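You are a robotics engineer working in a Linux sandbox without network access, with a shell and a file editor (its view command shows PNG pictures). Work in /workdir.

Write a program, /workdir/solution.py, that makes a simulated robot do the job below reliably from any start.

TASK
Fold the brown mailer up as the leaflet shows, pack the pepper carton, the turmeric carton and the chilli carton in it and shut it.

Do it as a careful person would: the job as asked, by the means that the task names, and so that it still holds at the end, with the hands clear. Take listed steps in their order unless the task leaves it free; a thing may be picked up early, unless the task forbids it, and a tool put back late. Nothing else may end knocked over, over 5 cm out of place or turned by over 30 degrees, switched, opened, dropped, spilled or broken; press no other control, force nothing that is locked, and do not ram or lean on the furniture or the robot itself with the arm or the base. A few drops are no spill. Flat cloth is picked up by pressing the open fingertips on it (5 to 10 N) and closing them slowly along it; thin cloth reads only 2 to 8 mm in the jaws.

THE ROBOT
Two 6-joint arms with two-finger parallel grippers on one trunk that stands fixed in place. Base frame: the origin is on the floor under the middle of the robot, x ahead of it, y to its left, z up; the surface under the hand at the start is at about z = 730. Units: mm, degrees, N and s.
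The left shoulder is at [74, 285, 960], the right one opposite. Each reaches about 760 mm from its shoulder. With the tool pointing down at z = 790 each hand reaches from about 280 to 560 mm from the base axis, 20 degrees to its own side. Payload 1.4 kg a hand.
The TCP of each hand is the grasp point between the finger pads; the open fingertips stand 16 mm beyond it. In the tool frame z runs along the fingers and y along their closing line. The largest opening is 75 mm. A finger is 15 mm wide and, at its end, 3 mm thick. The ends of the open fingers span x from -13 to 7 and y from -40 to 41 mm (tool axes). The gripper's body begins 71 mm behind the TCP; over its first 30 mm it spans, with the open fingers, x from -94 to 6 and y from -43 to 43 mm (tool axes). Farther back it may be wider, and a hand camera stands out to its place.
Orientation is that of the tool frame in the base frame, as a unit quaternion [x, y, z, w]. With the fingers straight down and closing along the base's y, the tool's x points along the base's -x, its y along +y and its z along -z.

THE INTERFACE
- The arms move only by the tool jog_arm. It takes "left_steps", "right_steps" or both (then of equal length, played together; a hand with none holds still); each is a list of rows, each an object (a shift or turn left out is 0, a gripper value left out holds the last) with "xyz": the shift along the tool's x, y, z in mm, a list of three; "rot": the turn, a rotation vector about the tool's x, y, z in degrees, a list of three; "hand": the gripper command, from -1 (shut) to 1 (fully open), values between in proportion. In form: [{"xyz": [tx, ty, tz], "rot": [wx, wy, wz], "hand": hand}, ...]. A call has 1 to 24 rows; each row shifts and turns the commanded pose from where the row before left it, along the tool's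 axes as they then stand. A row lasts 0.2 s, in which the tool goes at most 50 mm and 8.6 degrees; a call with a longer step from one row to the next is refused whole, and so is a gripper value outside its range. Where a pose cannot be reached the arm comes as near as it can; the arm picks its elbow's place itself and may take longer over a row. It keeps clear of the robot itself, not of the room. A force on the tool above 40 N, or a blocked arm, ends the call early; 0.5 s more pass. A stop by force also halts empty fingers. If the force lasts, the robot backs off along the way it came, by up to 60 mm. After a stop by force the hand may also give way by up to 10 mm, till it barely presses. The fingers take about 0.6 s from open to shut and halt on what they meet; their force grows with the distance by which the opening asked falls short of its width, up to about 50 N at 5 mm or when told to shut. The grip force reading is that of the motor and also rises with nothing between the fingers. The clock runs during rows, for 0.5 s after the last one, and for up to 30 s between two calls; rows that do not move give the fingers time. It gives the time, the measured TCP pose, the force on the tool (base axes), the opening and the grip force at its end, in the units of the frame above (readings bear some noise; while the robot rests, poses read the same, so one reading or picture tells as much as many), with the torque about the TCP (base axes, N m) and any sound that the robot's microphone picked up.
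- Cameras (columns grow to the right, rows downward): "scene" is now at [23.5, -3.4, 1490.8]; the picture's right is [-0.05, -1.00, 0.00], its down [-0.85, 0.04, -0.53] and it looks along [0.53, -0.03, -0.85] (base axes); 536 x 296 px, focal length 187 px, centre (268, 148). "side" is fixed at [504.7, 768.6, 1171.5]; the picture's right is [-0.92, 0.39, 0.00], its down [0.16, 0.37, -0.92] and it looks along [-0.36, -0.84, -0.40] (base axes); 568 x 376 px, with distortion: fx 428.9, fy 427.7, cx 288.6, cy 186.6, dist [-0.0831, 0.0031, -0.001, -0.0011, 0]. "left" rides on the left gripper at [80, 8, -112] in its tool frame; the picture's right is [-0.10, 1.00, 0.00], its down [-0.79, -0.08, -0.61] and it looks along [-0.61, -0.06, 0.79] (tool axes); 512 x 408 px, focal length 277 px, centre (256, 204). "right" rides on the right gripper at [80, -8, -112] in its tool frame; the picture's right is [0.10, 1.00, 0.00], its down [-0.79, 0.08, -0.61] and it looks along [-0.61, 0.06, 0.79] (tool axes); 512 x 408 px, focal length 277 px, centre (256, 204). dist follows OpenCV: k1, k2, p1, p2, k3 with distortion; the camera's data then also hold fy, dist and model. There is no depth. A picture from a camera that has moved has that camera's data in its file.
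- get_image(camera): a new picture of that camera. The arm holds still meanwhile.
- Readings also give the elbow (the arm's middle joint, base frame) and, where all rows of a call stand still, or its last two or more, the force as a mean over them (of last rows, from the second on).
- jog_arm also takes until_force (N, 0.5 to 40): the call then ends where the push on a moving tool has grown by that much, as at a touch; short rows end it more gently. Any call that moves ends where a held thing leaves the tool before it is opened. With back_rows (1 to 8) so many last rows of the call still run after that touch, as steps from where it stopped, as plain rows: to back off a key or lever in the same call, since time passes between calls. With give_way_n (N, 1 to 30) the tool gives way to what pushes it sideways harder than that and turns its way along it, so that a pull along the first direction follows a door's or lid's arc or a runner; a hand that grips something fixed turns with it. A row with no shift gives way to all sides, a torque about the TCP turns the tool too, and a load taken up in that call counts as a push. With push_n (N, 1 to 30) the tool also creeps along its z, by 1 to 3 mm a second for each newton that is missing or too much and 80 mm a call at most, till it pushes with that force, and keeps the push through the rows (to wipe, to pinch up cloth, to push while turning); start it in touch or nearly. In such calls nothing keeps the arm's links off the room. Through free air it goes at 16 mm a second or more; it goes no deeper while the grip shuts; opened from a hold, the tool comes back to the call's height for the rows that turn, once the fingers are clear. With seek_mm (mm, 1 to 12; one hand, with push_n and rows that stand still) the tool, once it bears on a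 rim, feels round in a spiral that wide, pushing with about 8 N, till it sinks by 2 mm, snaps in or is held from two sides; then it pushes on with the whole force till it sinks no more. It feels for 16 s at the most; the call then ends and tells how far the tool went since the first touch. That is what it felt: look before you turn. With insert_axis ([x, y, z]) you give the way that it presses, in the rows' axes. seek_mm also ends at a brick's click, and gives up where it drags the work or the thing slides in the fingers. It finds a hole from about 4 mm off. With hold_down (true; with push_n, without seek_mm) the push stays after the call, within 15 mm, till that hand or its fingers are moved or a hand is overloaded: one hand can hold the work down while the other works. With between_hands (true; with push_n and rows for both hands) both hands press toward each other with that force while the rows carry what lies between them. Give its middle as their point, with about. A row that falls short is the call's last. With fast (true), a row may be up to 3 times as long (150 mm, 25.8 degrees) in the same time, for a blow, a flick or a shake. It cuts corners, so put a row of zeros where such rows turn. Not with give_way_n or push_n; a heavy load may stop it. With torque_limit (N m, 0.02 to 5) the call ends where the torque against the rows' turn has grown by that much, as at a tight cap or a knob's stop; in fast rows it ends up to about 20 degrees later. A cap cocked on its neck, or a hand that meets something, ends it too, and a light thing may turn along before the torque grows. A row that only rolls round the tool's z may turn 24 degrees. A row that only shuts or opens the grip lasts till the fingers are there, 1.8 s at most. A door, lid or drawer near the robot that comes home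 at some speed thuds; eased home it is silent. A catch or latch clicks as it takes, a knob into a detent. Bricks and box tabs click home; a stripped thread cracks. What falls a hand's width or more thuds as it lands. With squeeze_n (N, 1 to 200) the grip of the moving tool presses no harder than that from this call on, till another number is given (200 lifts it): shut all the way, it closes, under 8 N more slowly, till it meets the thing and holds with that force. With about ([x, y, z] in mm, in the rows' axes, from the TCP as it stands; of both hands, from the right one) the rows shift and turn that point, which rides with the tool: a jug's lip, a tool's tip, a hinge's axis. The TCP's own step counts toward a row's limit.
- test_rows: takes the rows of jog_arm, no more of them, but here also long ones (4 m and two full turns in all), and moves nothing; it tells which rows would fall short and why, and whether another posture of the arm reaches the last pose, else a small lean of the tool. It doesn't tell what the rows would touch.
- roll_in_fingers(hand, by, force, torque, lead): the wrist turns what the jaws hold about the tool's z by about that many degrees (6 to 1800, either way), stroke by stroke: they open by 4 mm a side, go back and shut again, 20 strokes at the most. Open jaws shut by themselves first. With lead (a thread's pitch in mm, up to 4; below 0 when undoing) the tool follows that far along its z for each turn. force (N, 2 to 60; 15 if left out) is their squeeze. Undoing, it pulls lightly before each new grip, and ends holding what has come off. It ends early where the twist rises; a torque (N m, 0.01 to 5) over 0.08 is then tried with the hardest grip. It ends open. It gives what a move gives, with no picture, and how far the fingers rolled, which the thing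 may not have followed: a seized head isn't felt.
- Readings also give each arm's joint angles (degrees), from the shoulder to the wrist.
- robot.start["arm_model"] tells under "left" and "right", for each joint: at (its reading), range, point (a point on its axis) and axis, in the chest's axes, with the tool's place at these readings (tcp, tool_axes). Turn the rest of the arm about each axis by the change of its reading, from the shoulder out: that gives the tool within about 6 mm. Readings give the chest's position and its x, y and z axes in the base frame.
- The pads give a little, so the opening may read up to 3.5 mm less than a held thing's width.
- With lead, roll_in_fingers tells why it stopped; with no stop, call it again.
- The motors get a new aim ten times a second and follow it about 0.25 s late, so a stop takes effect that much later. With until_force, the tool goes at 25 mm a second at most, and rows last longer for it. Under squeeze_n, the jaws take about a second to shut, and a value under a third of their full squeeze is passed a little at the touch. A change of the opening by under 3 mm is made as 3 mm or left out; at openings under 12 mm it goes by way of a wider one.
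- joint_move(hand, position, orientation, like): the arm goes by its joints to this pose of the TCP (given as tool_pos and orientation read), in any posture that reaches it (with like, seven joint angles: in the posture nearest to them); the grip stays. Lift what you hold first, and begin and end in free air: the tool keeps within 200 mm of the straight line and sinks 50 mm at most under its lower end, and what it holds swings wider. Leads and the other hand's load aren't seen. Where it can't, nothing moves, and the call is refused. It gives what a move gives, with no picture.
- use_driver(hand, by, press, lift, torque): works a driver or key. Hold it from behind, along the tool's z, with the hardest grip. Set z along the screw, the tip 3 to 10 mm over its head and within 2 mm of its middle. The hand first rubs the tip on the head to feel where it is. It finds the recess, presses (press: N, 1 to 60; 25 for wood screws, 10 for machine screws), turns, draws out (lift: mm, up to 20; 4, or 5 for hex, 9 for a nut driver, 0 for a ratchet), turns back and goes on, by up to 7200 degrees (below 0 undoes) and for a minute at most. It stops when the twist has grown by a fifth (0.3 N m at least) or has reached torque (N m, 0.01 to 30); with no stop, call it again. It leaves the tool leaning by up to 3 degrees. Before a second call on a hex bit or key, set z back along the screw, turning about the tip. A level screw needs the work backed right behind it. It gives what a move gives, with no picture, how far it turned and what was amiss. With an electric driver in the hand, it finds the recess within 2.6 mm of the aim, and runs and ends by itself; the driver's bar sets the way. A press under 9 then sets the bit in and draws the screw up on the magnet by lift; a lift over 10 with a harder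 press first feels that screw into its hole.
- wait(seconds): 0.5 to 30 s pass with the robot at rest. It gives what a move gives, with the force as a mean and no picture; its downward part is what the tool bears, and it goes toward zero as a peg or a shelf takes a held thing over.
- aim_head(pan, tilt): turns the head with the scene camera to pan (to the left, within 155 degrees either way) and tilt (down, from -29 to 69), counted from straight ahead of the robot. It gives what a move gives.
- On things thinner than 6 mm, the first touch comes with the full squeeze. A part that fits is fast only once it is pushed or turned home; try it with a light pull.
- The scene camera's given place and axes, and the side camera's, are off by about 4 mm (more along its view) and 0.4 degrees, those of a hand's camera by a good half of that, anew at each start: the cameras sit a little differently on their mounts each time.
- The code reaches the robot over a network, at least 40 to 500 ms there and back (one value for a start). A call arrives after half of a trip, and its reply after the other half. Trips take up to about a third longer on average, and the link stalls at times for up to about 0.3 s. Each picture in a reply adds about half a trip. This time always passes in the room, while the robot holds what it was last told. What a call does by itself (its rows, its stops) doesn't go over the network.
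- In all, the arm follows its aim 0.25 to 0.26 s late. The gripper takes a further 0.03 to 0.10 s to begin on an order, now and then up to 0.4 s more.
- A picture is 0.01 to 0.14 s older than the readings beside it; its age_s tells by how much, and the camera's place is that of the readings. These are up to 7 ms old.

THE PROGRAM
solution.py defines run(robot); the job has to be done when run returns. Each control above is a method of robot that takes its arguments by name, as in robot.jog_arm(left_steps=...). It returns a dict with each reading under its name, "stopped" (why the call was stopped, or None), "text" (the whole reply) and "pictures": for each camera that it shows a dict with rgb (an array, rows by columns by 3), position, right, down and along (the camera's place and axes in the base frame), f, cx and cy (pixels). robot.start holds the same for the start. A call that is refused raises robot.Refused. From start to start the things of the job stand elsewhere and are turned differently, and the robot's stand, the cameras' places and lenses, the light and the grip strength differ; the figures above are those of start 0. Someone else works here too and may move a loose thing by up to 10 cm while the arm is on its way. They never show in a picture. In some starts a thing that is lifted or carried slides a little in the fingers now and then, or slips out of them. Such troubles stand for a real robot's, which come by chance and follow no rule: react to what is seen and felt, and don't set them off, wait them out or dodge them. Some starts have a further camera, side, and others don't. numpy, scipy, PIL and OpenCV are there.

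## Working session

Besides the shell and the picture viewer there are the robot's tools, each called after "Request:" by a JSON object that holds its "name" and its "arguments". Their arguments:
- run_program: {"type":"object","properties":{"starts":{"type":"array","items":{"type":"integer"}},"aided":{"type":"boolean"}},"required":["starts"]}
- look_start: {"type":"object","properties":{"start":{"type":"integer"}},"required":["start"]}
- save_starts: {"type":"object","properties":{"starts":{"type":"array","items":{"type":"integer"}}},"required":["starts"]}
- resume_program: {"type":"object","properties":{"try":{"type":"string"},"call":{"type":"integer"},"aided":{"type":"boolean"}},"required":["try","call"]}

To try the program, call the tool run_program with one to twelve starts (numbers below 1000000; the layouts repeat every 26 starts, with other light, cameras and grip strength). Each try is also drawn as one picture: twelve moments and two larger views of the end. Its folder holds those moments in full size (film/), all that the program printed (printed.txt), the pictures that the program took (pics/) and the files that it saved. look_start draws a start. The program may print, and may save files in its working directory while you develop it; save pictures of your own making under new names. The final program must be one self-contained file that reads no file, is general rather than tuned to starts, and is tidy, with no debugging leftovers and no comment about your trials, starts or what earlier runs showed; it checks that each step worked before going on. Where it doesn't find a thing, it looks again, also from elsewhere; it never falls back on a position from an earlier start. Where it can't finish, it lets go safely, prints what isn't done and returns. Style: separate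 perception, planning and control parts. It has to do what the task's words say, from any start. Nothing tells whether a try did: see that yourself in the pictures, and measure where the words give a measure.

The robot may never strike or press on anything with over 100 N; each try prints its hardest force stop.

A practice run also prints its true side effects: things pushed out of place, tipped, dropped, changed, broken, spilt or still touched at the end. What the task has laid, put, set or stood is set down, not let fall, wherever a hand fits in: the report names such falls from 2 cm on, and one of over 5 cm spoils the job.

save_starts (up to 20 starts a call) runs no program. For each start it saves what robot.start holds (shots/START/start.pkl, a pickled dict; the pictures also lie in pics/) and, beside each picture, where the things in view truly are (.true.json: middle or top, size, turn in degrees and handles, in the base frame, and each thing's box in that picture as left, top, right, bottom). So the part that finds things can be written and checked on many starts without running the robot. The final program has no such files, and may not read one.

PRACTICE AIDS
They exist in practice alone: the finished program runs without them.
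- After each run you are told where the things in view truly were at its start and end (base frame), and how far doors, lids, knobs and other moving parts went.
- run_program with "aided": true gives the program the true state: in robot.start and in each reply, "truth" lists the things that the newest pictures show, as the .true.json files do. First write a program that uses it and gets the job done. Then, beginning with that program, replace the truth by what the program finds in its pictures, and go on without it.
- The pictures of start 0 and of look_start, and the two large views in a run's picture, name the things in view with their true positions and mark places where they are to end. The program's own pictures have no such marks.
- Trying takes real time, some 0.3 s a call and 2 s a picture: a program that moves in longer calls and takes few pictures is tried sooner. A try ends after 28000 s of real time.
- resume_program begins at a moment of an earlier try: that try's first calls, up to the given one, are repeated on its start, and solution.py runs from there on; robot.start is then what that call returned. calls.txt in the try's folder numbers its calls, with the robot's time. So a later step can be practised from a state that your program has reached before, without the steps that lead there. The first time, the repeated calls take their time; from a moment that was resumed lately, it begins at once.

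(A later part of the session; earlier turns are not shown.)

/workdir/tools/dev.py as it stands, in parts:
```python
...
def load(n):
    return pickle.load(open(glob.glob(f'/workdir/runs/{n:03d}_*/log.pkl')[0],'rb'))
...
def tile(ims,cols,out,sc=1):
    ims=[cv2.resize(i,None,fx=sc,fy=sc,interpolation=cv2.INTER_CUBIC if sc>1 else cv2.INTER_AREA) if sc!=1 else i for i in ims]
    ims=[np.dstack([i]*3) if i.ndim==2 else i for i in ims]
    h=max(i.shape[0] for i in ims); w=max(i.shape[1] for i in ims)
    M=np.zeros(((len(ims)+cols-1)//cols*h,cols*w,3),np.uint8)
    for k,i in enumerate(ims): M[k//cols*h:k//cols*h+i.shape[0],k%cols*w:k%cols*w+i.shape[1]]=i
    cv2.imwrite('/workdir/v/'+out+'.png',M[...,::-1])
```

Request:
{"name": "resume_program", "arguments": {"try": "029_start1", "call": 125, "aided": true}}

```text
start 1: the program ran to its end; ended at 383 s after 72 calls; force stops 0; side effects: none; picture: runs/031_start1/film.png
truly, at the start (base frame, mm): brown mailer middle [401.0, 5.0, 741.0], turned -45.0 degrees; pepper carton middle [256.0, 248.0, 748.0], turned -132.0 degrees; brown mailer inside top [404.0, 8.0, 742.0], turned -45.0 degrees; turmeric carton middle [552.0, -187.0, 748.0], turned -11.0 degrees; chilli carton middle [677.0, -146.0, 748.0], turned -64.0 degrees; brown mailer front wall middle [350.0, -46.0, 741.0], turned to 0.0 degrees (shut 90.0, open 0.0); brown mailer right front ear middle [424.0, -117.0, 741.0], turned to -0.0 degrees (shut 90.0, open 0.0); brown mailer left inner wall middle [282.0, 124.0, 741.0], turned to -0.0 degrees (shut 90.0, open 0.0); brown mailer left wall top middle [302.0, 104.0, 741.0], turned to -0.0 degrees (shut 90.0, open 0.0); brown mailer left outer wall middle [322.0, 84.0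, 741.0], turned to 0.0 degrees (shut 90.0, open 0.0); brown mailer left back ear middle [378.0, 128.0, 741.0], turned to 0.0 degrees (shut 90.0, open 0.0); brown mailer left front ear middle [278.0, 28.0, 741.0], turned to -0.0 degrees (shut 90.0, open 0.0); brown mailer left lid wing middle [434.0, 175.0, 741.0], turned to 0.0 degrees (shut 90.0, open 0.0); brown mailer right outer wall middle [480.0, -74.0, 741.0], turned to 0.0 degrees (shut 90.0, open 0.0); brown mailer right wall top middle [500.0, -94.0, 741.0], turned to -0.0 degrees (shut 90.0, open 0.0); brown mailer back wall middle [452.0, 56.0, 741.0], turned to -0.0 degrees (shut 90.0, open 0.0)
truly, at the end (base frame, mm): brown mailer middle [374.0, 7.0, 741.0], turned -89.0 degrees; turmeric carton middle [378.0, -44.0, 750.0], turned -88.0 degrees; brown mailer left wall top middle [372.0, 91.0, 794.0], turned to 75.6 degrees (shut 90.0, open 0.0); brown mailer tuck flap middle [340.0, 6.0, 791.0], turned to 78.0 degrees (shut 90.0, open 0.0); brown mailer right wall top middle [376.0, -77.0, 794.0], turned to 78.2 degrees (shut 90.0, open 0.0); brown mailer left lid wing middle [387.0, 79.0, 784.0], turned to 108.6 degrees (shut 90.0, open 0.0); brown mailer lid middle [394.0, 8.0, 801.0], turned to 95.9 degrees (shut 90.0, open 0.0); brown mailer left outer wall middle [372.0, 93.0, 767.0], turned to 89.6 degrees (shut 90.0, open 0.0); brown mailer left inner wall middle [372.0, 88.0, 769.0], turned to 103.4 degrees (shut 90.0, open 0.0); brown mailer left back ear middle [407.0, 91.0, 770.0], turned to 89.8 degrees (shut 90.0, open 0.0); brown mailer right lid wing middle [390.0, -64.0, 784.0], turned to 108.6 degrees (shut 90.0, open 0.0); brown mailer left front ear middle [346.0, 90.0, 765.0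], turned to 89.4 degrees (shut 90.0, open 0.0); brown mailer front wall middle [328.0, 6.0, 767.0], turned to 90.6 degrees (shut 90.0, open 0.0); brown mailer right inner wall middle [376.0, -74.0, 769.0], turned to 100.8 degrees (shut 90.0, open 0.0); brown mailer right outer wall middle [376.0, -79.0, 767.0], turned to 89.5 degrees (shut 90.0, open 0.0); brown mailer right back ear middle [412.0, -75.0, 770.0], turned to 89.8 degrees (shut 90.0, open 0.0)
truly, parts that move: brown mailer front wall turns from 90 (shut) to 0 (open) degrees: 0 at the start, 0 to 91.5 on the way, 90.6 at the end; brown mailer right front ear turns from 90 (shut) to 0 (open) degrees: -0 at the start, -0 to 89.4 on the way, 89.4 at the end; brown mailer left inner wall turns from 90 (shut) to 0 (open) degrees: -0 at the start, -0 to 103.5 on the way, 103.4 at the end; brown mailer left wall top turns from 90 (shut) to 0 (open) degrees: -0 at the start, -0 to 76.1 on the way, 75.6 at the end; brown mailer left outer wall turns from 90 (shut) to 0 (open) degrees: 0 at the start, 0 to 89.6 on the way, 89.6 at the end; brown mailer left back ear turns from 90 (shut) to 0 (open) degrees: 0 at the start, 0 to 90 on the way, 89.8 at the end; brown mailer left front ear turns from 90 (shut) to 0 (open) degrees: -0 at the start, -0 to 89.4 on the way, 89.4 at the end; brown mailer left lid wing turns from 90 (shut) to 0 (open) degrees: 0 at the start, -0.9 to 172 on the way, 108.6 at the end
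 59.  -47.6  36.3] F[ 2. -1. 10.]
#6 288s lid held 1.0 M376,9,-89 tilt2 front=92 bearL=90 wingL=0 lid=24 |l [63.3 56.6 81.1] F[ 2.  6. -3.]
#8 289s   seen M376,9,-89 tilt2 lid=23
#8 289s push 0 M376,9,-89 tilt2  |l [63.5 56.8 81.5] F[ 2.  2. -2.]
#10 291s push 3 M375,10,-88 tilt2  |l [63.5 55.5 80.9] F[ 1.  6. -2.]
#12 293s   seen M375,10,-88 tilt2 topR=80 innerR=99
#12 293s push 6 M375,10,-88 tilt2  |l [63.  54.1 80.3] F[3. 4. 0.]
#14 294s   seen M374,10,-88 tilt1 topR=79 innerR=100
#14 294s push 10 M374,10,-88 tilt1  |l [63.1 51.7 78.7] F[5. 7. 2.]
#17 298s   seen M367,7,-89 tilt2 topR=78 innerR=101 bearR=90 lid=22
== checkpoint wingR 142
#19 305s w90 M364,6,-90 tilt2 back=71 wingR=94 |r [80.2 11.5 93.5] F[ 1. -2. -0.]
#20 307s w135 M364,6,-90 tilt2 wingR=145 |r [57.4 23.  90. ] F[1. 1. 1.]
#22 309s back M364,6,-90 tilt2 wingR=77 |r [101.7  18.4  93.4] F[-1. -0.  0.]
#24 310s back M364,6,-90 tilt2 wingR=95 |r [80.2 11.1 92.9] F[ 1.  4. -2.]
#25 313s w135 M364,6,-89 tilt2 wingR=143 |r [58.2 22.7 88.9] F[ 1. -3.  2.]
#28 317s back M364,6,-89 tilt2 wingR=84 |r [102.2  19.4  94.6] F[-1. -3.  1.]
#30 319s back M364,6,-90 tilt2 wingR=95 |r [80.3 12.5 93.8] F[ 1.  4. -1.]
#31 321s w135 M364,6,-89 tilt2 wingR=147 |r [57.7 24.2 89.2] F[ 2. -3.  2.]
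#34 332s back M364,6,-89 tilt2 wingR=88 |r [102.2  18.4  93. ] F[-2. -3.  2.]
#36 333s back M363,6,-90 tilt2 wingR=96 |r [79.8 11.7 92.1] F[ 1.  1. -1.]
#37 336s w180 M364,8,-89 tilt1 wingR=172 |r [58.7 43.6 83.5] F[-0. -2.  3.]
width 3.9
== checkpoint wingL 163
#39 340s released M365,9,-92 wingL=1
#41 345s w90 M364,9,-92 wingL=96 |l [79.5 12.1 93.2] F[ 2.  1. -1.]
#42 348s w180 M366,7,-91 wingL=172 lid=24 |l [56.6 49.6 89.2] F[ 1. -0.  7.]
width 4.4
== checkpoint close 168
#44 352s released M367,5,-89 lid=25 wingR=103
#48 360s t118 M369,6,-88 tilt1 back=70 lid=51 tuck=99 |r [ 18.3 -15.6 106.1] F[ 3. -6.  2.]
#50 362s wedge M370,6,-87 tuck=103 |r [ 16.3 -15.2 106.1] F[-2.  4.  2.]
#52 365s released M369,9,-87 wingL=103 lid=51 tuck=100
#55 368s entry M372,10,-87 lid=80 tuck=95 |r [ 14.5 -34.1  70.6] F[-2.  2.  2.]
#58 371s in M373,11,-87 lid=92 tuck=90 |r [ 13.8 -36.2  52.9] F[-0.  0.  4.]
#61 374s down15 M376,11,-88 front=91 lid=95 tuck=78 |r [15.2 -6.4 67.9] F[-1.  2.  3.]
#64 377s shut M376,11,-88 wingL=106 lid=97 wingR=106 tuck=78 |r [15.  -9.2 61.1] F[ 5. -4. 26.]
#65 377s   seen M376,11,-88 wingL=107 wingR=107
#66 377s   seen M376,11,-88 wingL=108 wingR=108
#69 381s   seen M374,7,-89 lid=96
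== checkpoint done 196
```

```bash
cd /workdir && cut -c1-200 runs/025_start1/printed.txt
```

```text
== checkpoint back 14
#2 39s pinched M381,15,-87 front=90 fearR=-6 fearL=-6 |l [ 39.  -46.4  36.9] F[-0.  0.  2.]
#5 44s under M381,22,-85 tilt4 front=77 innerL=1 topL=1 outerL=1 bearL=4 back=1 wingR=2 |r [100.9 147.9   4.8] F[ 1.  1. -0.]
#7 52s hold M380,23,-84 bearL=1 back=4 lid=2 wingR=8 |l [ 70.5 -11.9  -2.6] F[ 6.  0. 13.]
#8 55s b40 M387,24,-79 outerL=0 back=26 lid=6 wingR=49 |r [ 58.6 132.6  48.5] F[ 2.  8. -3.]
#10 58s b110 M373,19,-89 bearL=-6 wingL=-9 back=106 lid=3 wingR=24 |r [52.2 15.4 65.9] F[-1.  6. -1.]
#11 60s rest M373,19,-89 bearL=-2 back=50 lid=1 |r [ 53.8 110.3  50.9] F[-0. -0.  1.]
#12 63s flap M371,20,-89 back=49 |l [134.3 -14.5  -2.7] F[ 6. -2. 14.]
#13 66s b120 M369,19,-90 wingL=-1 back=117 lid=2 |r [53.9  1.4 55.4] F[-1.  5. -1.]
#14 68s b157 M368,19,-90 bearL=-20 back=152 bearR=-19 lid=-1 wingR=18 |r [ 53.8 -18.6  21.4] F[ 3. -0. 20.]
#15 68s   seen M368,19,-90 bearL=-24 back=153 bearR=-23
#16 73s free M368,18,-90 bearL=-11 bearR=-11 |r [135.2  77.7  46.3] F[-1. -4.  0.]
== checkpoint earsL 32
#21 85s wall M378,21,-90 front=90 outerR=1 back=74 |r [ 50.7 -46.7  41.3] F[-1.  0. 13.]
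#23 92s backear90 M378,21,-90 bearL=95 |l [86.1 22.6 31.5] F[1. 1. 2.]
#24 94s backear M378,21,-90 bearL=164 back=64 |l [56.3 50.1 30.2] F[-0. -1.  1.]
#26 97s free M378,21,-90 bearL=87 bearR=-10 |l [76.5 -9.5 74.5] F[-2.  1. -3.]
#28 105s frontear90 M379,20,-90 fearL=94 |l [86.7 -5.6 28.5] F[2. 0. 2.]
#29 107s frontear M377,21,-89 fearL=172 |l [ 48.4 -33.5  25.2] F[2. 4. 1.]
#31 109s free M377,21,-89 fearL=93 |l [ 94.4 -12.7  74.6] F[-1.  1. -2.]
== checkpoint earsR 45
#36 119s wall M375,9,-90 front=90 |l [ 56.6 -47.8  37.9] F[ 5. -0. 10.]
#38 127s backear90 M375,8,-90 back=84 bearR=95 |r [88.7 28.9 32.3] F[ 1.  0. -1.]
#39 130s backear M375,8,-90 back=54 bearR=168 |r [58.7 54.2 27. ] F[ 2. -2.  2.]
#41 132s free M375,8,-90 back=58 bearR=89 |r [77.3 -4.  75.7] F[-1.  3. -2.]
#43 139s frontear90 M376,7,-90 fearR=98 |r [86.6 -4.  28.3] F[ 1. -2.  1.]
#44 142s frontear M375,7,-90 fearR=172 |r [ 46.4 -36.   25.3] F[ 1.  3. -1.]
#46 144s free M375,7,-90 fearR=92 |r [ 94.9 -12.3  76.3] F[-2.  3. -1.]
== checkpoint sideR 60
#48 150s under M375,7,-90 outerR=8 topR=-10 back=58 innerR=-10 |r [189.1 -11.5 -14.3] F[ 6.  1. -3.]
#49 152s s45 M376,8,-89 outerR=56 topR=7 innerR=6 |r [130.7  -7.8  76.6] F[ 1.  3. -1.]
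#51 156s s85 M376,8,-89 outerR=91 topR=64 innerR=13 bearR=90 |r [57.5 -8.8 65.1] F[ 2. -1.  2.]
#53 157s s110 M376,8,-89 topR=86 innerR=26 bearR=90 |r [54.3 -8.7 45.7] F[ 2. -2.  2.]
#54 157s   seen M376,8,-89 outerR=90
#55 161s shut M376,8,-89 fearR=92 back=60 innerR=80 |r [82.1 -5.8 26.5] F[ 5. -3. 13.]
#56 161s   seen M376,8,-89 fearR=92 bearR=90
#57 161s   seen M376,8,-89 fearR=94 outerR=91 innerR=81
#58 163s open M376,8,-89 fearR=89 outerR=88 topR=82 innerR=72 bearR=89 |r [82.4 -5.9 24.2] F[ 1. -0.  5.]
#61 166s   seen M376,1,-88 front=86 fearL=91 topR=79 innerR=69
== checkpoint end 77
```

```bash
cd /workdir && cat tools/flat0.py tools/cal0.py && python3 - <<'E'
import sys; sys.path.insert(0,'tools')
from dev import *
tile([pickle.load(open(f'shots/{n}/start.pkl','rb'))['pictures']['scene']['rgb'][:230,90:470] for n in range(26)][:25],5,'a',1)
st=pickle.load(open('shots/1/start.pkl','rb')); print({k:(v if k!='rgb' else v.shape) for k,v in st['pictures']['side'].items()}); print({k:(v if k!='rgb' else v.shape) for k,v in st['pictures']['left'].items()})
for n in range(0,26,3):
    st=pickle.load(open(f'shots/{n}/start.pkl','rb')); print(n,{c:(p['rgb'].shape[:2],round(p['f']),np.round(p['position']),'dist' in p) for c,p in st['pictures'].items()})
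E
```

```text
from dev import *
from scipy.ndimage import map_coordinates as mc
CRE=[((-83,-46),(83,-46)),((-83,46),(83,46)),((-77,98),(77,98)),((-74,188),(74,188))]
for s in (-1,1):
    CRE+=[((s*85.5,-44),(s*85.5,44)),((s*140.5,-42),(s*140.5,42)),((s*83,50),(s*83,95)),((s*83,-50),(s*83,-95)),((s*77,102),(s*77,184))]
def samples(segs,step=5):
    P,N=[],[]
    for a,b in segs:
        a,b=np.array(a,float),np.array(b,float); n=max(1,int(np.linalg.norm(b-a)/step)); d=unit(b-a)
        for t in (np.arange(n)+.5)/n: P.append(a+(b-a)*t); N.append([d[1],-d[0]])
    return np.array(P),np.array(N)
P,N=samples(CRE)
box=(-260,-160,260,300)
def ridge(p,C):
    o=ortho(p,C,1.0,box).astype(np.float32)
    ok=((o[...,0]>60)&(o[...,0]>o[...,1]*1.08)&(o[...,1]>o[...,2]*1.1)&(o[...,0]<o[...,1]*1.5)).astype(np.uint8)
    ok=cv2.erode(ok,np.ones((11,11))).astype(np.float32)
    l=np.log(o.mean(2)+5); l=cv2.medianBlur(l,5)
    out=[]
    for sx,sy,ax in ((1.5,4,1),(4,1.5,0)):
        g=cv2.GaussianBlur(l,(0,0),sx,sigmaY=sy)
        r=np.minimum(np.roll(g,5,ax),np.roll(g,-5,ax))*0.5+0.25*(np.roll(g,5,ax)+np.roll(g,-5,ax))-g
        out.append(np.clip(r,-.05,.12)*ok)
    return out
def px(Q): return [box[3]-Q[...,1],Q[...,0]-box[0]]
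def fit(p,C):
    r=ridge(p,C); vert=abs(N[:,0])>.5
    best=None
    for a in np.arange(-10,10.1,1):
        Q=P@rot(Z,a)[:2,:2].T
        g=np.mgrid[-40:41:2,-40:41:2].reshape(2,-1).T
        QQ=Q[None]+g[:,None]
        s=mc(r[0],px(QQ[:,vert]),order=0).sum(1)+mc(r[1],px(QQ[:,~vert]),order=0).sum(1)
        if best is None or s.max()>best[0]: best=(s.max(),a,g[s.argmax()])
    C0=C.copy()
    C=inv(pose(rot(Z,best[1]),[*best[2],0]))@C
    for reach in (10,8,6,4,3,3):
        r=ridge(p,C); ts=np.arange(-reach,reach+.1,.25)
        QQ=P[:,None]+N[:,None]*ts[None,:,None]
        s=np.where(vert[:,None],mc(r[0],px(QQ),order=3),mc(r[1],px(QQ),order=3))
        k=s.argmax(1); good=(s.max(1)>0.02)&(k>0)&(k<len(ts)-1)
        Q=np.c_[QQ[np.arange(len(P)),k],np.full(len(P),.8)][good]
        rays=apply(inv(C),Q)
        from scipy.optimize import least_squares
        def CC(x): return pose(C[:3,:3]@from_rotvec(x[:3]),C[:3,3]+x[3:])
        def res(x):
            c=CC(x); d=rays@c[:3,:3].T; h=c[:3,3]+d*((.8-c[2,3])/d[:,2:3])
            return np.r_[((h[:,:2]-P[good])*N[good]).sum(1),rotvec(C0[:3,:3].T@c[:3,:3])*.05,(c[:3,3]-C0[:3,3])*.02]
        sol=least_squares(res,np.zeros(6),loss='cauchy',f_scale=.7); C=CC(sol.x)
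    return C,good.sum(),np.median(abs(sol.fun[:-6]))
if __name__=='__main__':
    L=load(4); M=truthM(L['start']['truth'])
    S=[e for e in L['log'] if e['tag']=='shot'][1:]
    out=[]
    for i,e in enumerate(S):
        p=e['pic']; C0=inv(M)@campose(p); C,n,m=fit(p,C0)
        h=e['cam']; T0=inv(M)@pose(Rot.from_quat(e['state'][h+'_orientation']).as_matrix(),e['state'][h+'_tool_pos'])
        T=C@inv(C0)@T0
        print(i+1,h[0],e['name'],n,round(m,2),'rot(tool)',rotvec(T0[:3,:3].T@T[:3,:3]).round(1),'tcp',(T0[:3,:3].T@(T[:3,3]-T0[:3,3])).round(1),np.delete(e['state'][h+'_joint angles'],2).round(0))
        out.append((e,C,n,m))
    pickle.dump(out,open('/workdir/v/fits4.pkl','wb'))
from dev import *
from flat0 import P,N
from scipy.optimize import least_squares
L=load(4); M=truthM(L['start']['truth']); st=L['start']
kin={h:Kinematics(st['arm_model'][h],np.array(st['chest position'])) for h in ('left','right')}
F=pickle.load(open('/workdir/v/fits4.pkl','rb'))
def gravity(k,q):
    fr=k.frames(q); 
    coms=[None,(k.points[1]+k.points[2])/2,(k.points[2]+k.points[3])/2,(k.points[3]+k.points[4])/2,apply(k.home,[-44,0,-150]),apply(k.home,[-38,0,-95])]
    ms=[0,1.3,1.0,.45,.4,.75]
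    tau=np.zeros(6)
    for j in range(6):
        a=fr[j][:3,:3]@k.axes[j]; p=apply(fr[j],k.points[j])
        for l in range(max(j,1),6): tau[j]+=np.cross((apply(fr[l],coms[l])-p)/1000,-9.81*ms[l]*Z)@a
    return tau
for h in kin:
    D=[]
    for i,(e,C,n,m) in enumerate(F):
        if n<100 or i+1 in (53,) or e['cam']!=h or e['name']=='b': continue
        p=e['pic']; C0=campose(p)
        T0=pose(Rot.from_quat(e['state'][h+'_orientation']).as_matrix(),e['state'][h+'_tool_pos'])
        q=kin[h].ik(T0)
        Q=apply(inv(C),np.c_[P,np.zeros(len(P))]); uv=Q[:,:2]/Q[:,2:]*277+[256,204]
        ok=(Q[:,2]>0)&(uv[:,0]>0)&(uv[:,0]<512)&(uv[:,1]>0)&(uv[:,1]<260)
        Q=Q[ok][::6]
        D.append((i+1,q,inv(T0)@C0,M@C,Q,gravity(kin[h],q)))
    print(h,D[0][2])
    for name,use in [('off',[0]),('off+flex',[0,1]),('off+base',[0,2]),('off+flex+base',[0,1,2]),('off+flex+eye',[0,1,3]),('off+flex+eye+scale',[0,1,3,4]),('all',[0,1,2,3,4])]:
        def Cm(x,d):
            x=x.reshape(-1,6); z=np.zeros((5,6)); z[use]=x
            T=kin[h].fk(d[1]+z[0]+z[1]*d[5]+z[4]*np.radians(d[1]-[30,40,90,40,90,0]))
            return pose(np.eye(3),kin[h].base)@pose(from_rotvec(z[2,:3]),z[2,3:])@pose(np.eye(3),-kin[h].base)@T@d[2]@pose(from_rotvec(z[3,:3]),z[3,3:])
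        def res(x):
            r=[]
            for d in D:
                Q=apply(inv(Cm(x,d))@d[3],d[4]); r.append((Q[:,:2]/Q[:,2:]-d[4][:,:2]/d[4][:,2:]).ravel()*277)
            return np.r_[np.concatenate(r),x*.3]
        s=least_squares(res,np.zeros(6*len(use)))
        print(name,'rms px',np.sqrt(np.mean(s.fun**2)).round(2)); print(s.x.reshape(-1,6))
        if name in('all','off+flex+base'):
            for d in D:
                Tt=d[3]@inv(d[2]); Tm=Cm(s.x,d)@inv(d[2]); E=inv(Tm)@Tt
                if name=='all': print('   ',d[0],rotvec(E[:3,:3]).round(1),E[:3,3].round(1),d[5].round(1))
{'position': array([ 470.7, -789.2, 1139.5]), 'right': array([1.  , 0.06, 0.  ]), 'down': array([ 0.02, -0.33, -0.94]), 'along': array([-0.06,  0.94, -0.33]), 'f': 474.7, 'cx': 288.6, 'cy': 186.6, 'fy': 473.4, 'dist': array([-0.08,  0.  , -0.  , -0.  ,  0.  ]), 'model': 'radial', 'age_s': 0.084, 'rgb': (376, 568, 3)}
{'position': array([ 222. ,  154.4, 1120.2]), 'right': array([0.1 , 0.99, 0.  ]), 'down': array([ 0.78, -0.08,  0.62]), 'along': array([ 0.61, -0.06, -0.79]), 'f': 276.9, 'cx': 256.0, 'cy': 204.0, 'age_s': 0.03, 'rgb': (408, 512, 3)}
0 {'scene': ((296, 536), 187, array([  24.,   -3., 1491.]), False), 'right': ((408, 512), 277, array([ 202., -286., 1094.]), False), 'left': ((408, 512), 277, array([ 192.,   31., 1062.]), False), 'side': ((376, 568), 429, array([ 505.,  769., 1172.]), True)}
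3 {'scene': ((296, 536), 222, array([  22.,    3., 1489.]), False), 'right': ((408, 512), 277, array([ 249., -228., 1101.]), False), 'left': ((408, 512), 277, array([ 237.,  112., 1062.]), False), 'side': ((376, 568), 419, array([ 592., -815., 1175.]), True)}
6 {'scene': ((296, 536), 201, array([  19.,  -16., 1488.]), False), 'right': ((408, 512), 277, array([ 277., -178., 1064.]), False), 'left': ((408, 512), 277, array([ 245.,   81., 1063.]), False), 'side': ((376, 568), 475, array([ 566., -856., 1263.]), True)}
9 {'scene': ((296, 536), 222, array([  22.,   -3., 1490.]), False), 'right': ((408, 512), 277, array([ 210., -175., 1101.]), False), 'left': ((408, 512), 277, array([ 182.,   80., 1096.]), False), 'side': ((376, 568), 467, array([ 646., -827., 1050.]), True)}
12 {'scene': ((296, 536), 205, array([   5.,   23., 1479.]), False), 'right': ((408, 512), 277, array([ 257., -213., 1064.]), False), 'left': ((408, 512), 277, array([ 241.,  110., 1063.]), False), 'side': ((376, 568), 442, array([ 697., -750., 1184.]), True)}
15 {'scene': ((296, 536), 188, array([  17.,  -10., 1485.]), False), 'right': ((408, 512), 277, array([ 249., -227., 1064.]), False), 'left': ((408, 512), 277, array([ 236.,  119., 1083.]), False), 'side': ((376, 568), 475, array([ 651., -795., 1158.]), True)}
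18 {'scene': ((296, 536), 190, array([  33.,   -1., 1502.]), False), 'right': ((408, 512), 277, array([ 206., -183., 1102.]), False), 'left': ((408, 512), 277, array([ 244.,   93., 1063.]), False), 'side': ((376, 568), 475, array([ 420., -844., 1227.]), True)}
21 {'scene': ((296, 536), 218, array([  17.,  -11., 1485.]), False), 'right': ((408, 512), 277, array([ 224., -260., 1131.]), False), 'left': ((408, 512), 277, array([ 191.,   47., 1063.]), False), 'side': ((376, 568), 475, array([ 538., -908., 1101.]), True)}
24 {'scene': ((296, 536), 232, array([  21.,   12., 1489.]), False), 'right': ((408, 512), 277, array([ 153., -497., 1110.]), False), 'left': ((408, 512), 277, array([ 193.,   45., 1062.]), False), 'side': ((376, 568), 467, array([ 246.,  809., 1075.]), True)}
```

View /workdir/v/a.png

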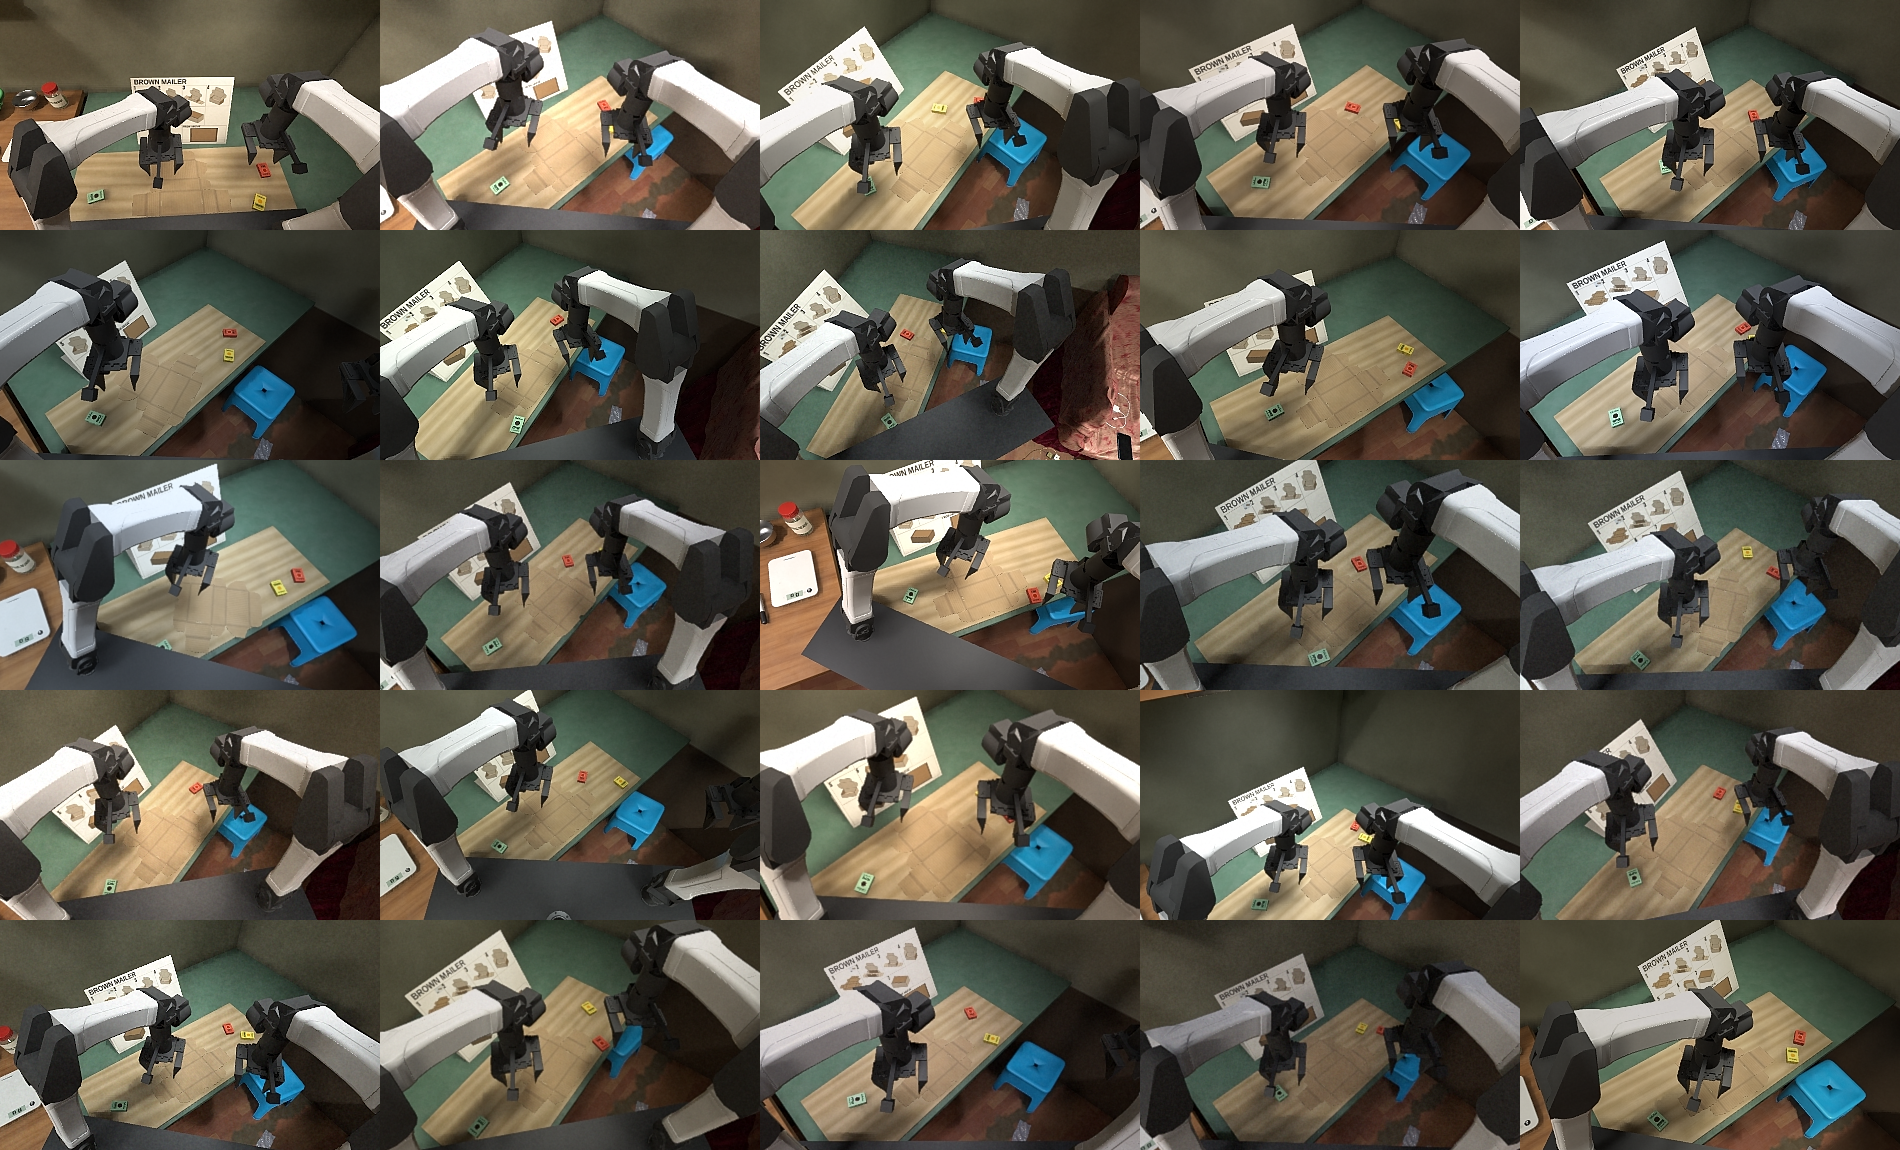

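```bash
cd /workdir; ls; wc -l src/*.py tools/*; ls runs
```

```text
old
pics
runs
shots
solution.py
src
start0
tools
v
  167 src/arms.py
   42 src/blank.py
  122 src/kin.py
   89 src/route.py
   71 src/solid.py
   82 src/stage.py
   69 src/world.py
  101 src/x_dev.py
  407 src/x_ops.py
   37 src/x_run.py
    8 src/x_steps.py
   43 tools/cal0.py
   24 tools/dev.py
   61 tools/flat0.py
   24 tools/fric.py
   83 tools/geo.py
    3 tools/last.sh
   13 tools/lay.py
    2 tools/mk.sh
   73 tools/mock.py
   81 tools/opt.py
   17 tools/stiff.py
   15 tools/up.py
   13 tools/x.sh
 1647 total
003_start0
004_start1
005_start1
006_start1
007_start1
008_start1
009_start1
010_start1
011_start1
012_start1
013_start1
014_start1
015_start1
016_start1
017_start1
018_start1
019_start1
020_start1
021_start1
022_start1
023_start1
024_start1
025_start1
026_start1
027_start1
028_start1
029_start1
030_start1
031_start1
```

```bash
cd /workdir; cat src/kin.py src/blank.py src/solid.py
```

```text
from copy import copy
from dataclasses import dataclass, field, replace

import cv2
import numpy as np
from scipy.spatial import cKDTree
from scipy.spatial.transform import Rotation as Rot


def unit(v):
    v = np.asarray(v, float)
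    return v / np.linalg.norm(v)


def rot(axis, deg):
    return cv2.Rodrigues(unit(axis) * np.radians(deg))[0]


def rotvec(R):
    return Rot.from_matrix(R).as_rotvec(degrees=True)


def from_rotvec(w):
    return cv2.Rodrigues(np.radians(np.asarray(w, float)))[0]


def pose(R=np.eye(3), p=(0, 0, 0)):
    T = np.eye(4)
    T[:3, :3] = R
    T[:3, 3] = p
    return T


def inv(T):
    return pose(T[:3, :3].T, -T[:3, :3].T @ T[:3, 3])


def apply(T, pts):
    return np.asarray(pts, float) @ T[:3, :3].T + T[:3, 3]


def turn_about(point, axis, deg):
    R = rot(axis, deg)
    return pose(R, np.asarray(point, float) - R @ point)


def wrap(deg):
    return (deg + 180.0) % 360.0 - 180.0


X, Y, Z = np.eye(3)


class Kinematics:
    """Forward and inverse kinematics of one arm, from the robot's own arm model."""
    USED = [0, 1, 3, 4, 5, 6]

    def __init__(self, model, chest):
        pick = lambda key: np.array(model[key], float)[self.USED]
        self.at, self.limits = pick('at'), pick('range')
        self.points = pick('point') + chest
        self.axes = np.array([unit(a) for a in pick('axis')])
        U, _, Vt = np.linalg.svd(np.array(model['tool_axes']).T)
        self.home = pose(U @ Vt, np.array(model['tcp']) + chest)
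        p, a = self.points, self.axes
        self.base = p[0]
        self.sign = np.sign(a[0][2])
        out = np.cross(a[1], Z)
        flat = lambda q: np.array([(q - self.base) @ out, q[2]])
        wrist = p[4] + a[4] * ((p[5] - p[4]) @ a[4])
        self.wrist = apply(inv(self.home), wrist)
        self.shoulder = flat(p[1])
        links = np.diff([flat(p[1]), flat(p[2]), flat(p[3]), flat(wrist)], axis=0)
        self.lengths = np.linalg.norm(links, axis=1)
        self.zero = np.zeros(6)
        self.zero = self.at - self.ik(self.home)

    def frames(self, q):
        """The displacement of each link from the model's posture."""
        T, out = np.eye(4), []
        for point, axis, angle in zip(self.points, self.axes, np.asarray(q) - self.at):
            T = T @ turn_about(point, axis, angle)
            out.append(T)
        return out

    def fk(self, q):
        return self.frames(q)[-1] @ self.home

    def ik(self, T):
        """Elbow-up joint angles for a tool pose, or None where it is too far."""
        R = T[:3, :3]
        w = R @ self.wrist + T[:3, 3] - self.base
        heading = np.arctan2(w[1], w[0])
        out = np.array([np.cos(heading), np.sin(heading), 0.0])
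        side = np.array([-out[1], out[0], 0.0])
        z = R[:, 2]
        pitch = np.arctan2(z @ out, z[2]) % (2 * np.pi)
        a, b, c = self.lengths
        d = np.array([w @ out - c * np.sin(pitch), w[2] + self.base[2] - c * np.cos(pitch)]) - self.shoulder
        n = np.hypot(*d)
        if not abs(a - b) < n < a + b:
            return None
        upper = np.arctan2(d[0], d[1]) - np.arccos((a * a + n * n - b * b) / (2 * a * n))
        elbow = np.pi - np.arccos((a * a + b * b - n * n) / (2 * a * b))
        swing = np.arcsin(np.clip(z @ side, -1, 1))
        straight = out * np.cos(pitch) - Z * np.sin(pitch)
        roll = np.arctan2(np.cross(straight, R[:, 0]) @ z, straight @ R[:, 0])
        q = np.degrees([self.sign * heading, upper, elbow, pitch - upper - elbow, -self.sign * swing, self.sign * roll])
        return q + self.zero

    def torques(self, q, point, force):
        """Joint torques (N m) that push with this force at this point."""
        return np.array([(T[:3, :3] @ a) @ np.cross(point - apply(T, p), force) / 1000
                         for T, p, a in zip(self.frames(q), self.points, self.axes)])

    def margin(self, q):
        """Degrees left to the nearest joint limit; far below zero out of reach."""
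        if q is None:
            return -99.0
        room = np.minimum(q - self.limits[:, 0], self.limits[:, 1] - q)
        room[2] -= 20.0
        return float(room.min())


def mirrored(points):
    return [(-u, v) for u, v in points]


def symmetric(half):
    return half + mirrored(half[::-1])


def make_panels():
    """The blank, flat: name -> (parent, hinge point, hinge axis, outline). u points right, v to the lid."""
    notch = [(10.5, -98), (9.1, -92.8), (5.2, -88.9), (0.01, -87.5)]
    tuck = [(75, 188), (75, 216), (72.3, 226), (65, 233.3), (55, 236)]
    panels = {
        'base': (None, (0, 0), X, symmetric([(85.5, -46), (85.5, 46)])),
        'front': ('base', (0, -46), -X, symmetric([(83, -46), (83, -98)] + notch)),
        'back': ('base', (0, 46), X, symmetric([(83, 46), (83, 98)])),
        'lid': ('back', (0, 98), X, symmetric([(77, 98), (77, 188)])),
        'tuck': ('lid', (0, 188), X, symmetric(tuck))}
    ear = [(83, 48.5), (121, 48.5), (125, 52), (125, 80), (96, 96), (83, 96.5)]
    wing = [(77, 101), (85, 102.5), (95, 107), (105, 116), (114, 127), (121, 138), (121, 168), (77, 183)]
    inner = [(143, -43), (192.5, -40.5), (192.5, -9), (194.5, -8), (194.5, 8), (192.5, 9), (192.5, 40.5), (143, 43)]
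    for side, s in (('R', 1), ('L', -1)):
        for name, parent, u, outline in (
                ('fear', 'front', 83, [(u, -v) for u, v in ear]), ('bear', 'back', 83, ear), ('wing', 'lid', 77, wing),
                ('outer', 'base', 85.5, [(85.5, -47), (138, -47), (138, 47), (85.5, 47)]),
                ('top', 'outer' + side, 138, [(138, -43.5), (143, -43.5), (143, 43.5), (138, 43.5)]),
                ('inner', 'top' + side, 143, inner)):
            panels[name + side] = (parent, (s * u, 0), -s * Y, outline if s > 0 else mirrored(outline))
    return {n: (p, np.array([*h, 0.0]), a, np.array([[*q, 0.0] for q in o])) for n, (p, h, a, o) in panels.items()}


PANELS = make_panels()


def panel_frames(angles):
    """Where each panel's flat outline goes in the mailer's frame at these fold angles."""
    frames = {}
    for name, (parent, hinge, axis, _) in PANELS.items():
        frames[name] = np.eye(4) if parent is None else frames[parent] @ turn_about(hinge, axis, angles.get(name, 0.0))
    return frames


def block(x, y, z, radius=0.0):
    """A box with rounded edges: (frame, half sizes of its core, radius)."""
    lo, hi = np.sort(np.array([x, y, z], float), axis=1).T
    return pose(np.eye(3), (lo + hi) / 2), (hi - lo) / 2 - radius, radius


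def capsule(a, b, radius):
    a, b = np.asarray(a, float), np.asarray(b, float)
    z = unit(b - a)
    x = unit(np.cross(z, [0.3, 0.5, 0.8]))
    return pose(np.column_stack([x, np.cross(z, x), z]), (a + b) / 2), np.array([0, 0, np.linalg.norm(b - a) / 2]), radius


class Solids:
    """A set of rounded boxes."""

    def __init__(self, frames, halves, radii):
        self.frames, self.halves, self.radii = np.array(frames), np.array(halves), np.array(radii)
        grids = []
        for half, radius in zip(self.halves, self.radii):
            ticks = [np.linspace(-h, h, 1 + int(np.ceil(2 * h / max(25.0, radius)))) for h in half]
            grids.append(np.stack(np.meshgrid(*ticks), -1).reshape(-1, 3))
        self.owner = np.repeat(np.arange(len(grids)), [len(g) for g in grids])
        self.grid = np.concatenate(grids)

    def placed(self, frames):
        other = copy(self)
        other.frames = frames
        return other

    def distances(self, points):
        """The distance of each point from each solid, below zero inside it."""
        local = (points[None] - self.frames[:, None, :3, 3]) @ self.frames[:, :3, :3]
        out = np.abs(local) - self.halves[:, None]
        return np.linalg.norm(np.maximum(out, 0), axis=2) + np.minimum(out.max(2), 0) - self.radii[:, None]

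    def beads(self):
        """Points on the cores, with the radius around each."""
        frames = self.frames[self.owner]
        return np.einsum('nij,nj->ni', frames[:, :3, :3], self.grid) + frames[:, :3, 3], self.radii[self.owner]


class ArmShape:
    """The room that an arm takes up."""
    FINGER = [(16, 2, -9, 4), (2, -12, -16, 6), (-12, -24, -28, 11), (-24, -36, -44, 16), (-36, -51, -70, 23), (-51, -66, -80, 23)]

    def __init__(self, kin, side):
        self.kin = kin
        camera = np.array([80, -8 * side, -112])
        hand = [block((-94, 6), (-43, 43), (-101, -66), 4), capsule((-44, 0, -115), (-44, 0, -175), 30),
                block(*np.column_stack([camera - 13, camera + 13]), 5), capsule((-20, 0, -125), camera, 5)]
        p, a = kin.points, kin.axes
        wrist = apply(kin.home, kin.wrist)
        out = unit(p[4] - wrist)
        fingers = [block((back, 7), (0, s * thick), (z0, z1)) for z0, z1, back, thick in self.FINGER for s in (-1, 1)]
        parts = [(5, kin.home @ T, half, radius) for T, half, radius in fingers + hand] + [
            (3, *capsule(wrist + 45 * out, wrist + 70 * out, 30)), (3, *capsule(p[3], wrist + 55 * out, 22)),
            (2, *capsule(p[3] - 15 * a[3], p[3] + 15 * a[3], 32)), (2, *capsule(p[2], p[3], 33))]
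        self.links = [part[0] for part in parts]
        self.shut = Solids(*list(zip(*parts))[1:])
        self.spread = np.zeros_like(self.shut.frames)
        self.spread[:len(fingers), :3, 3] = np.outer([-0.5, 0.5] * len(self.FINGER), kin.home[:3, 1])

    def solids(self, q, opening, mount):
        links = mount @ np.array(self.kin.frames(q))
        return self.shut.placed(links[self.links] @ (self.shut.frames + opening * self.spread))


PLATFORM = Solids(*zip(block((-200, 162), (-430, 430), (793, 860))))
```

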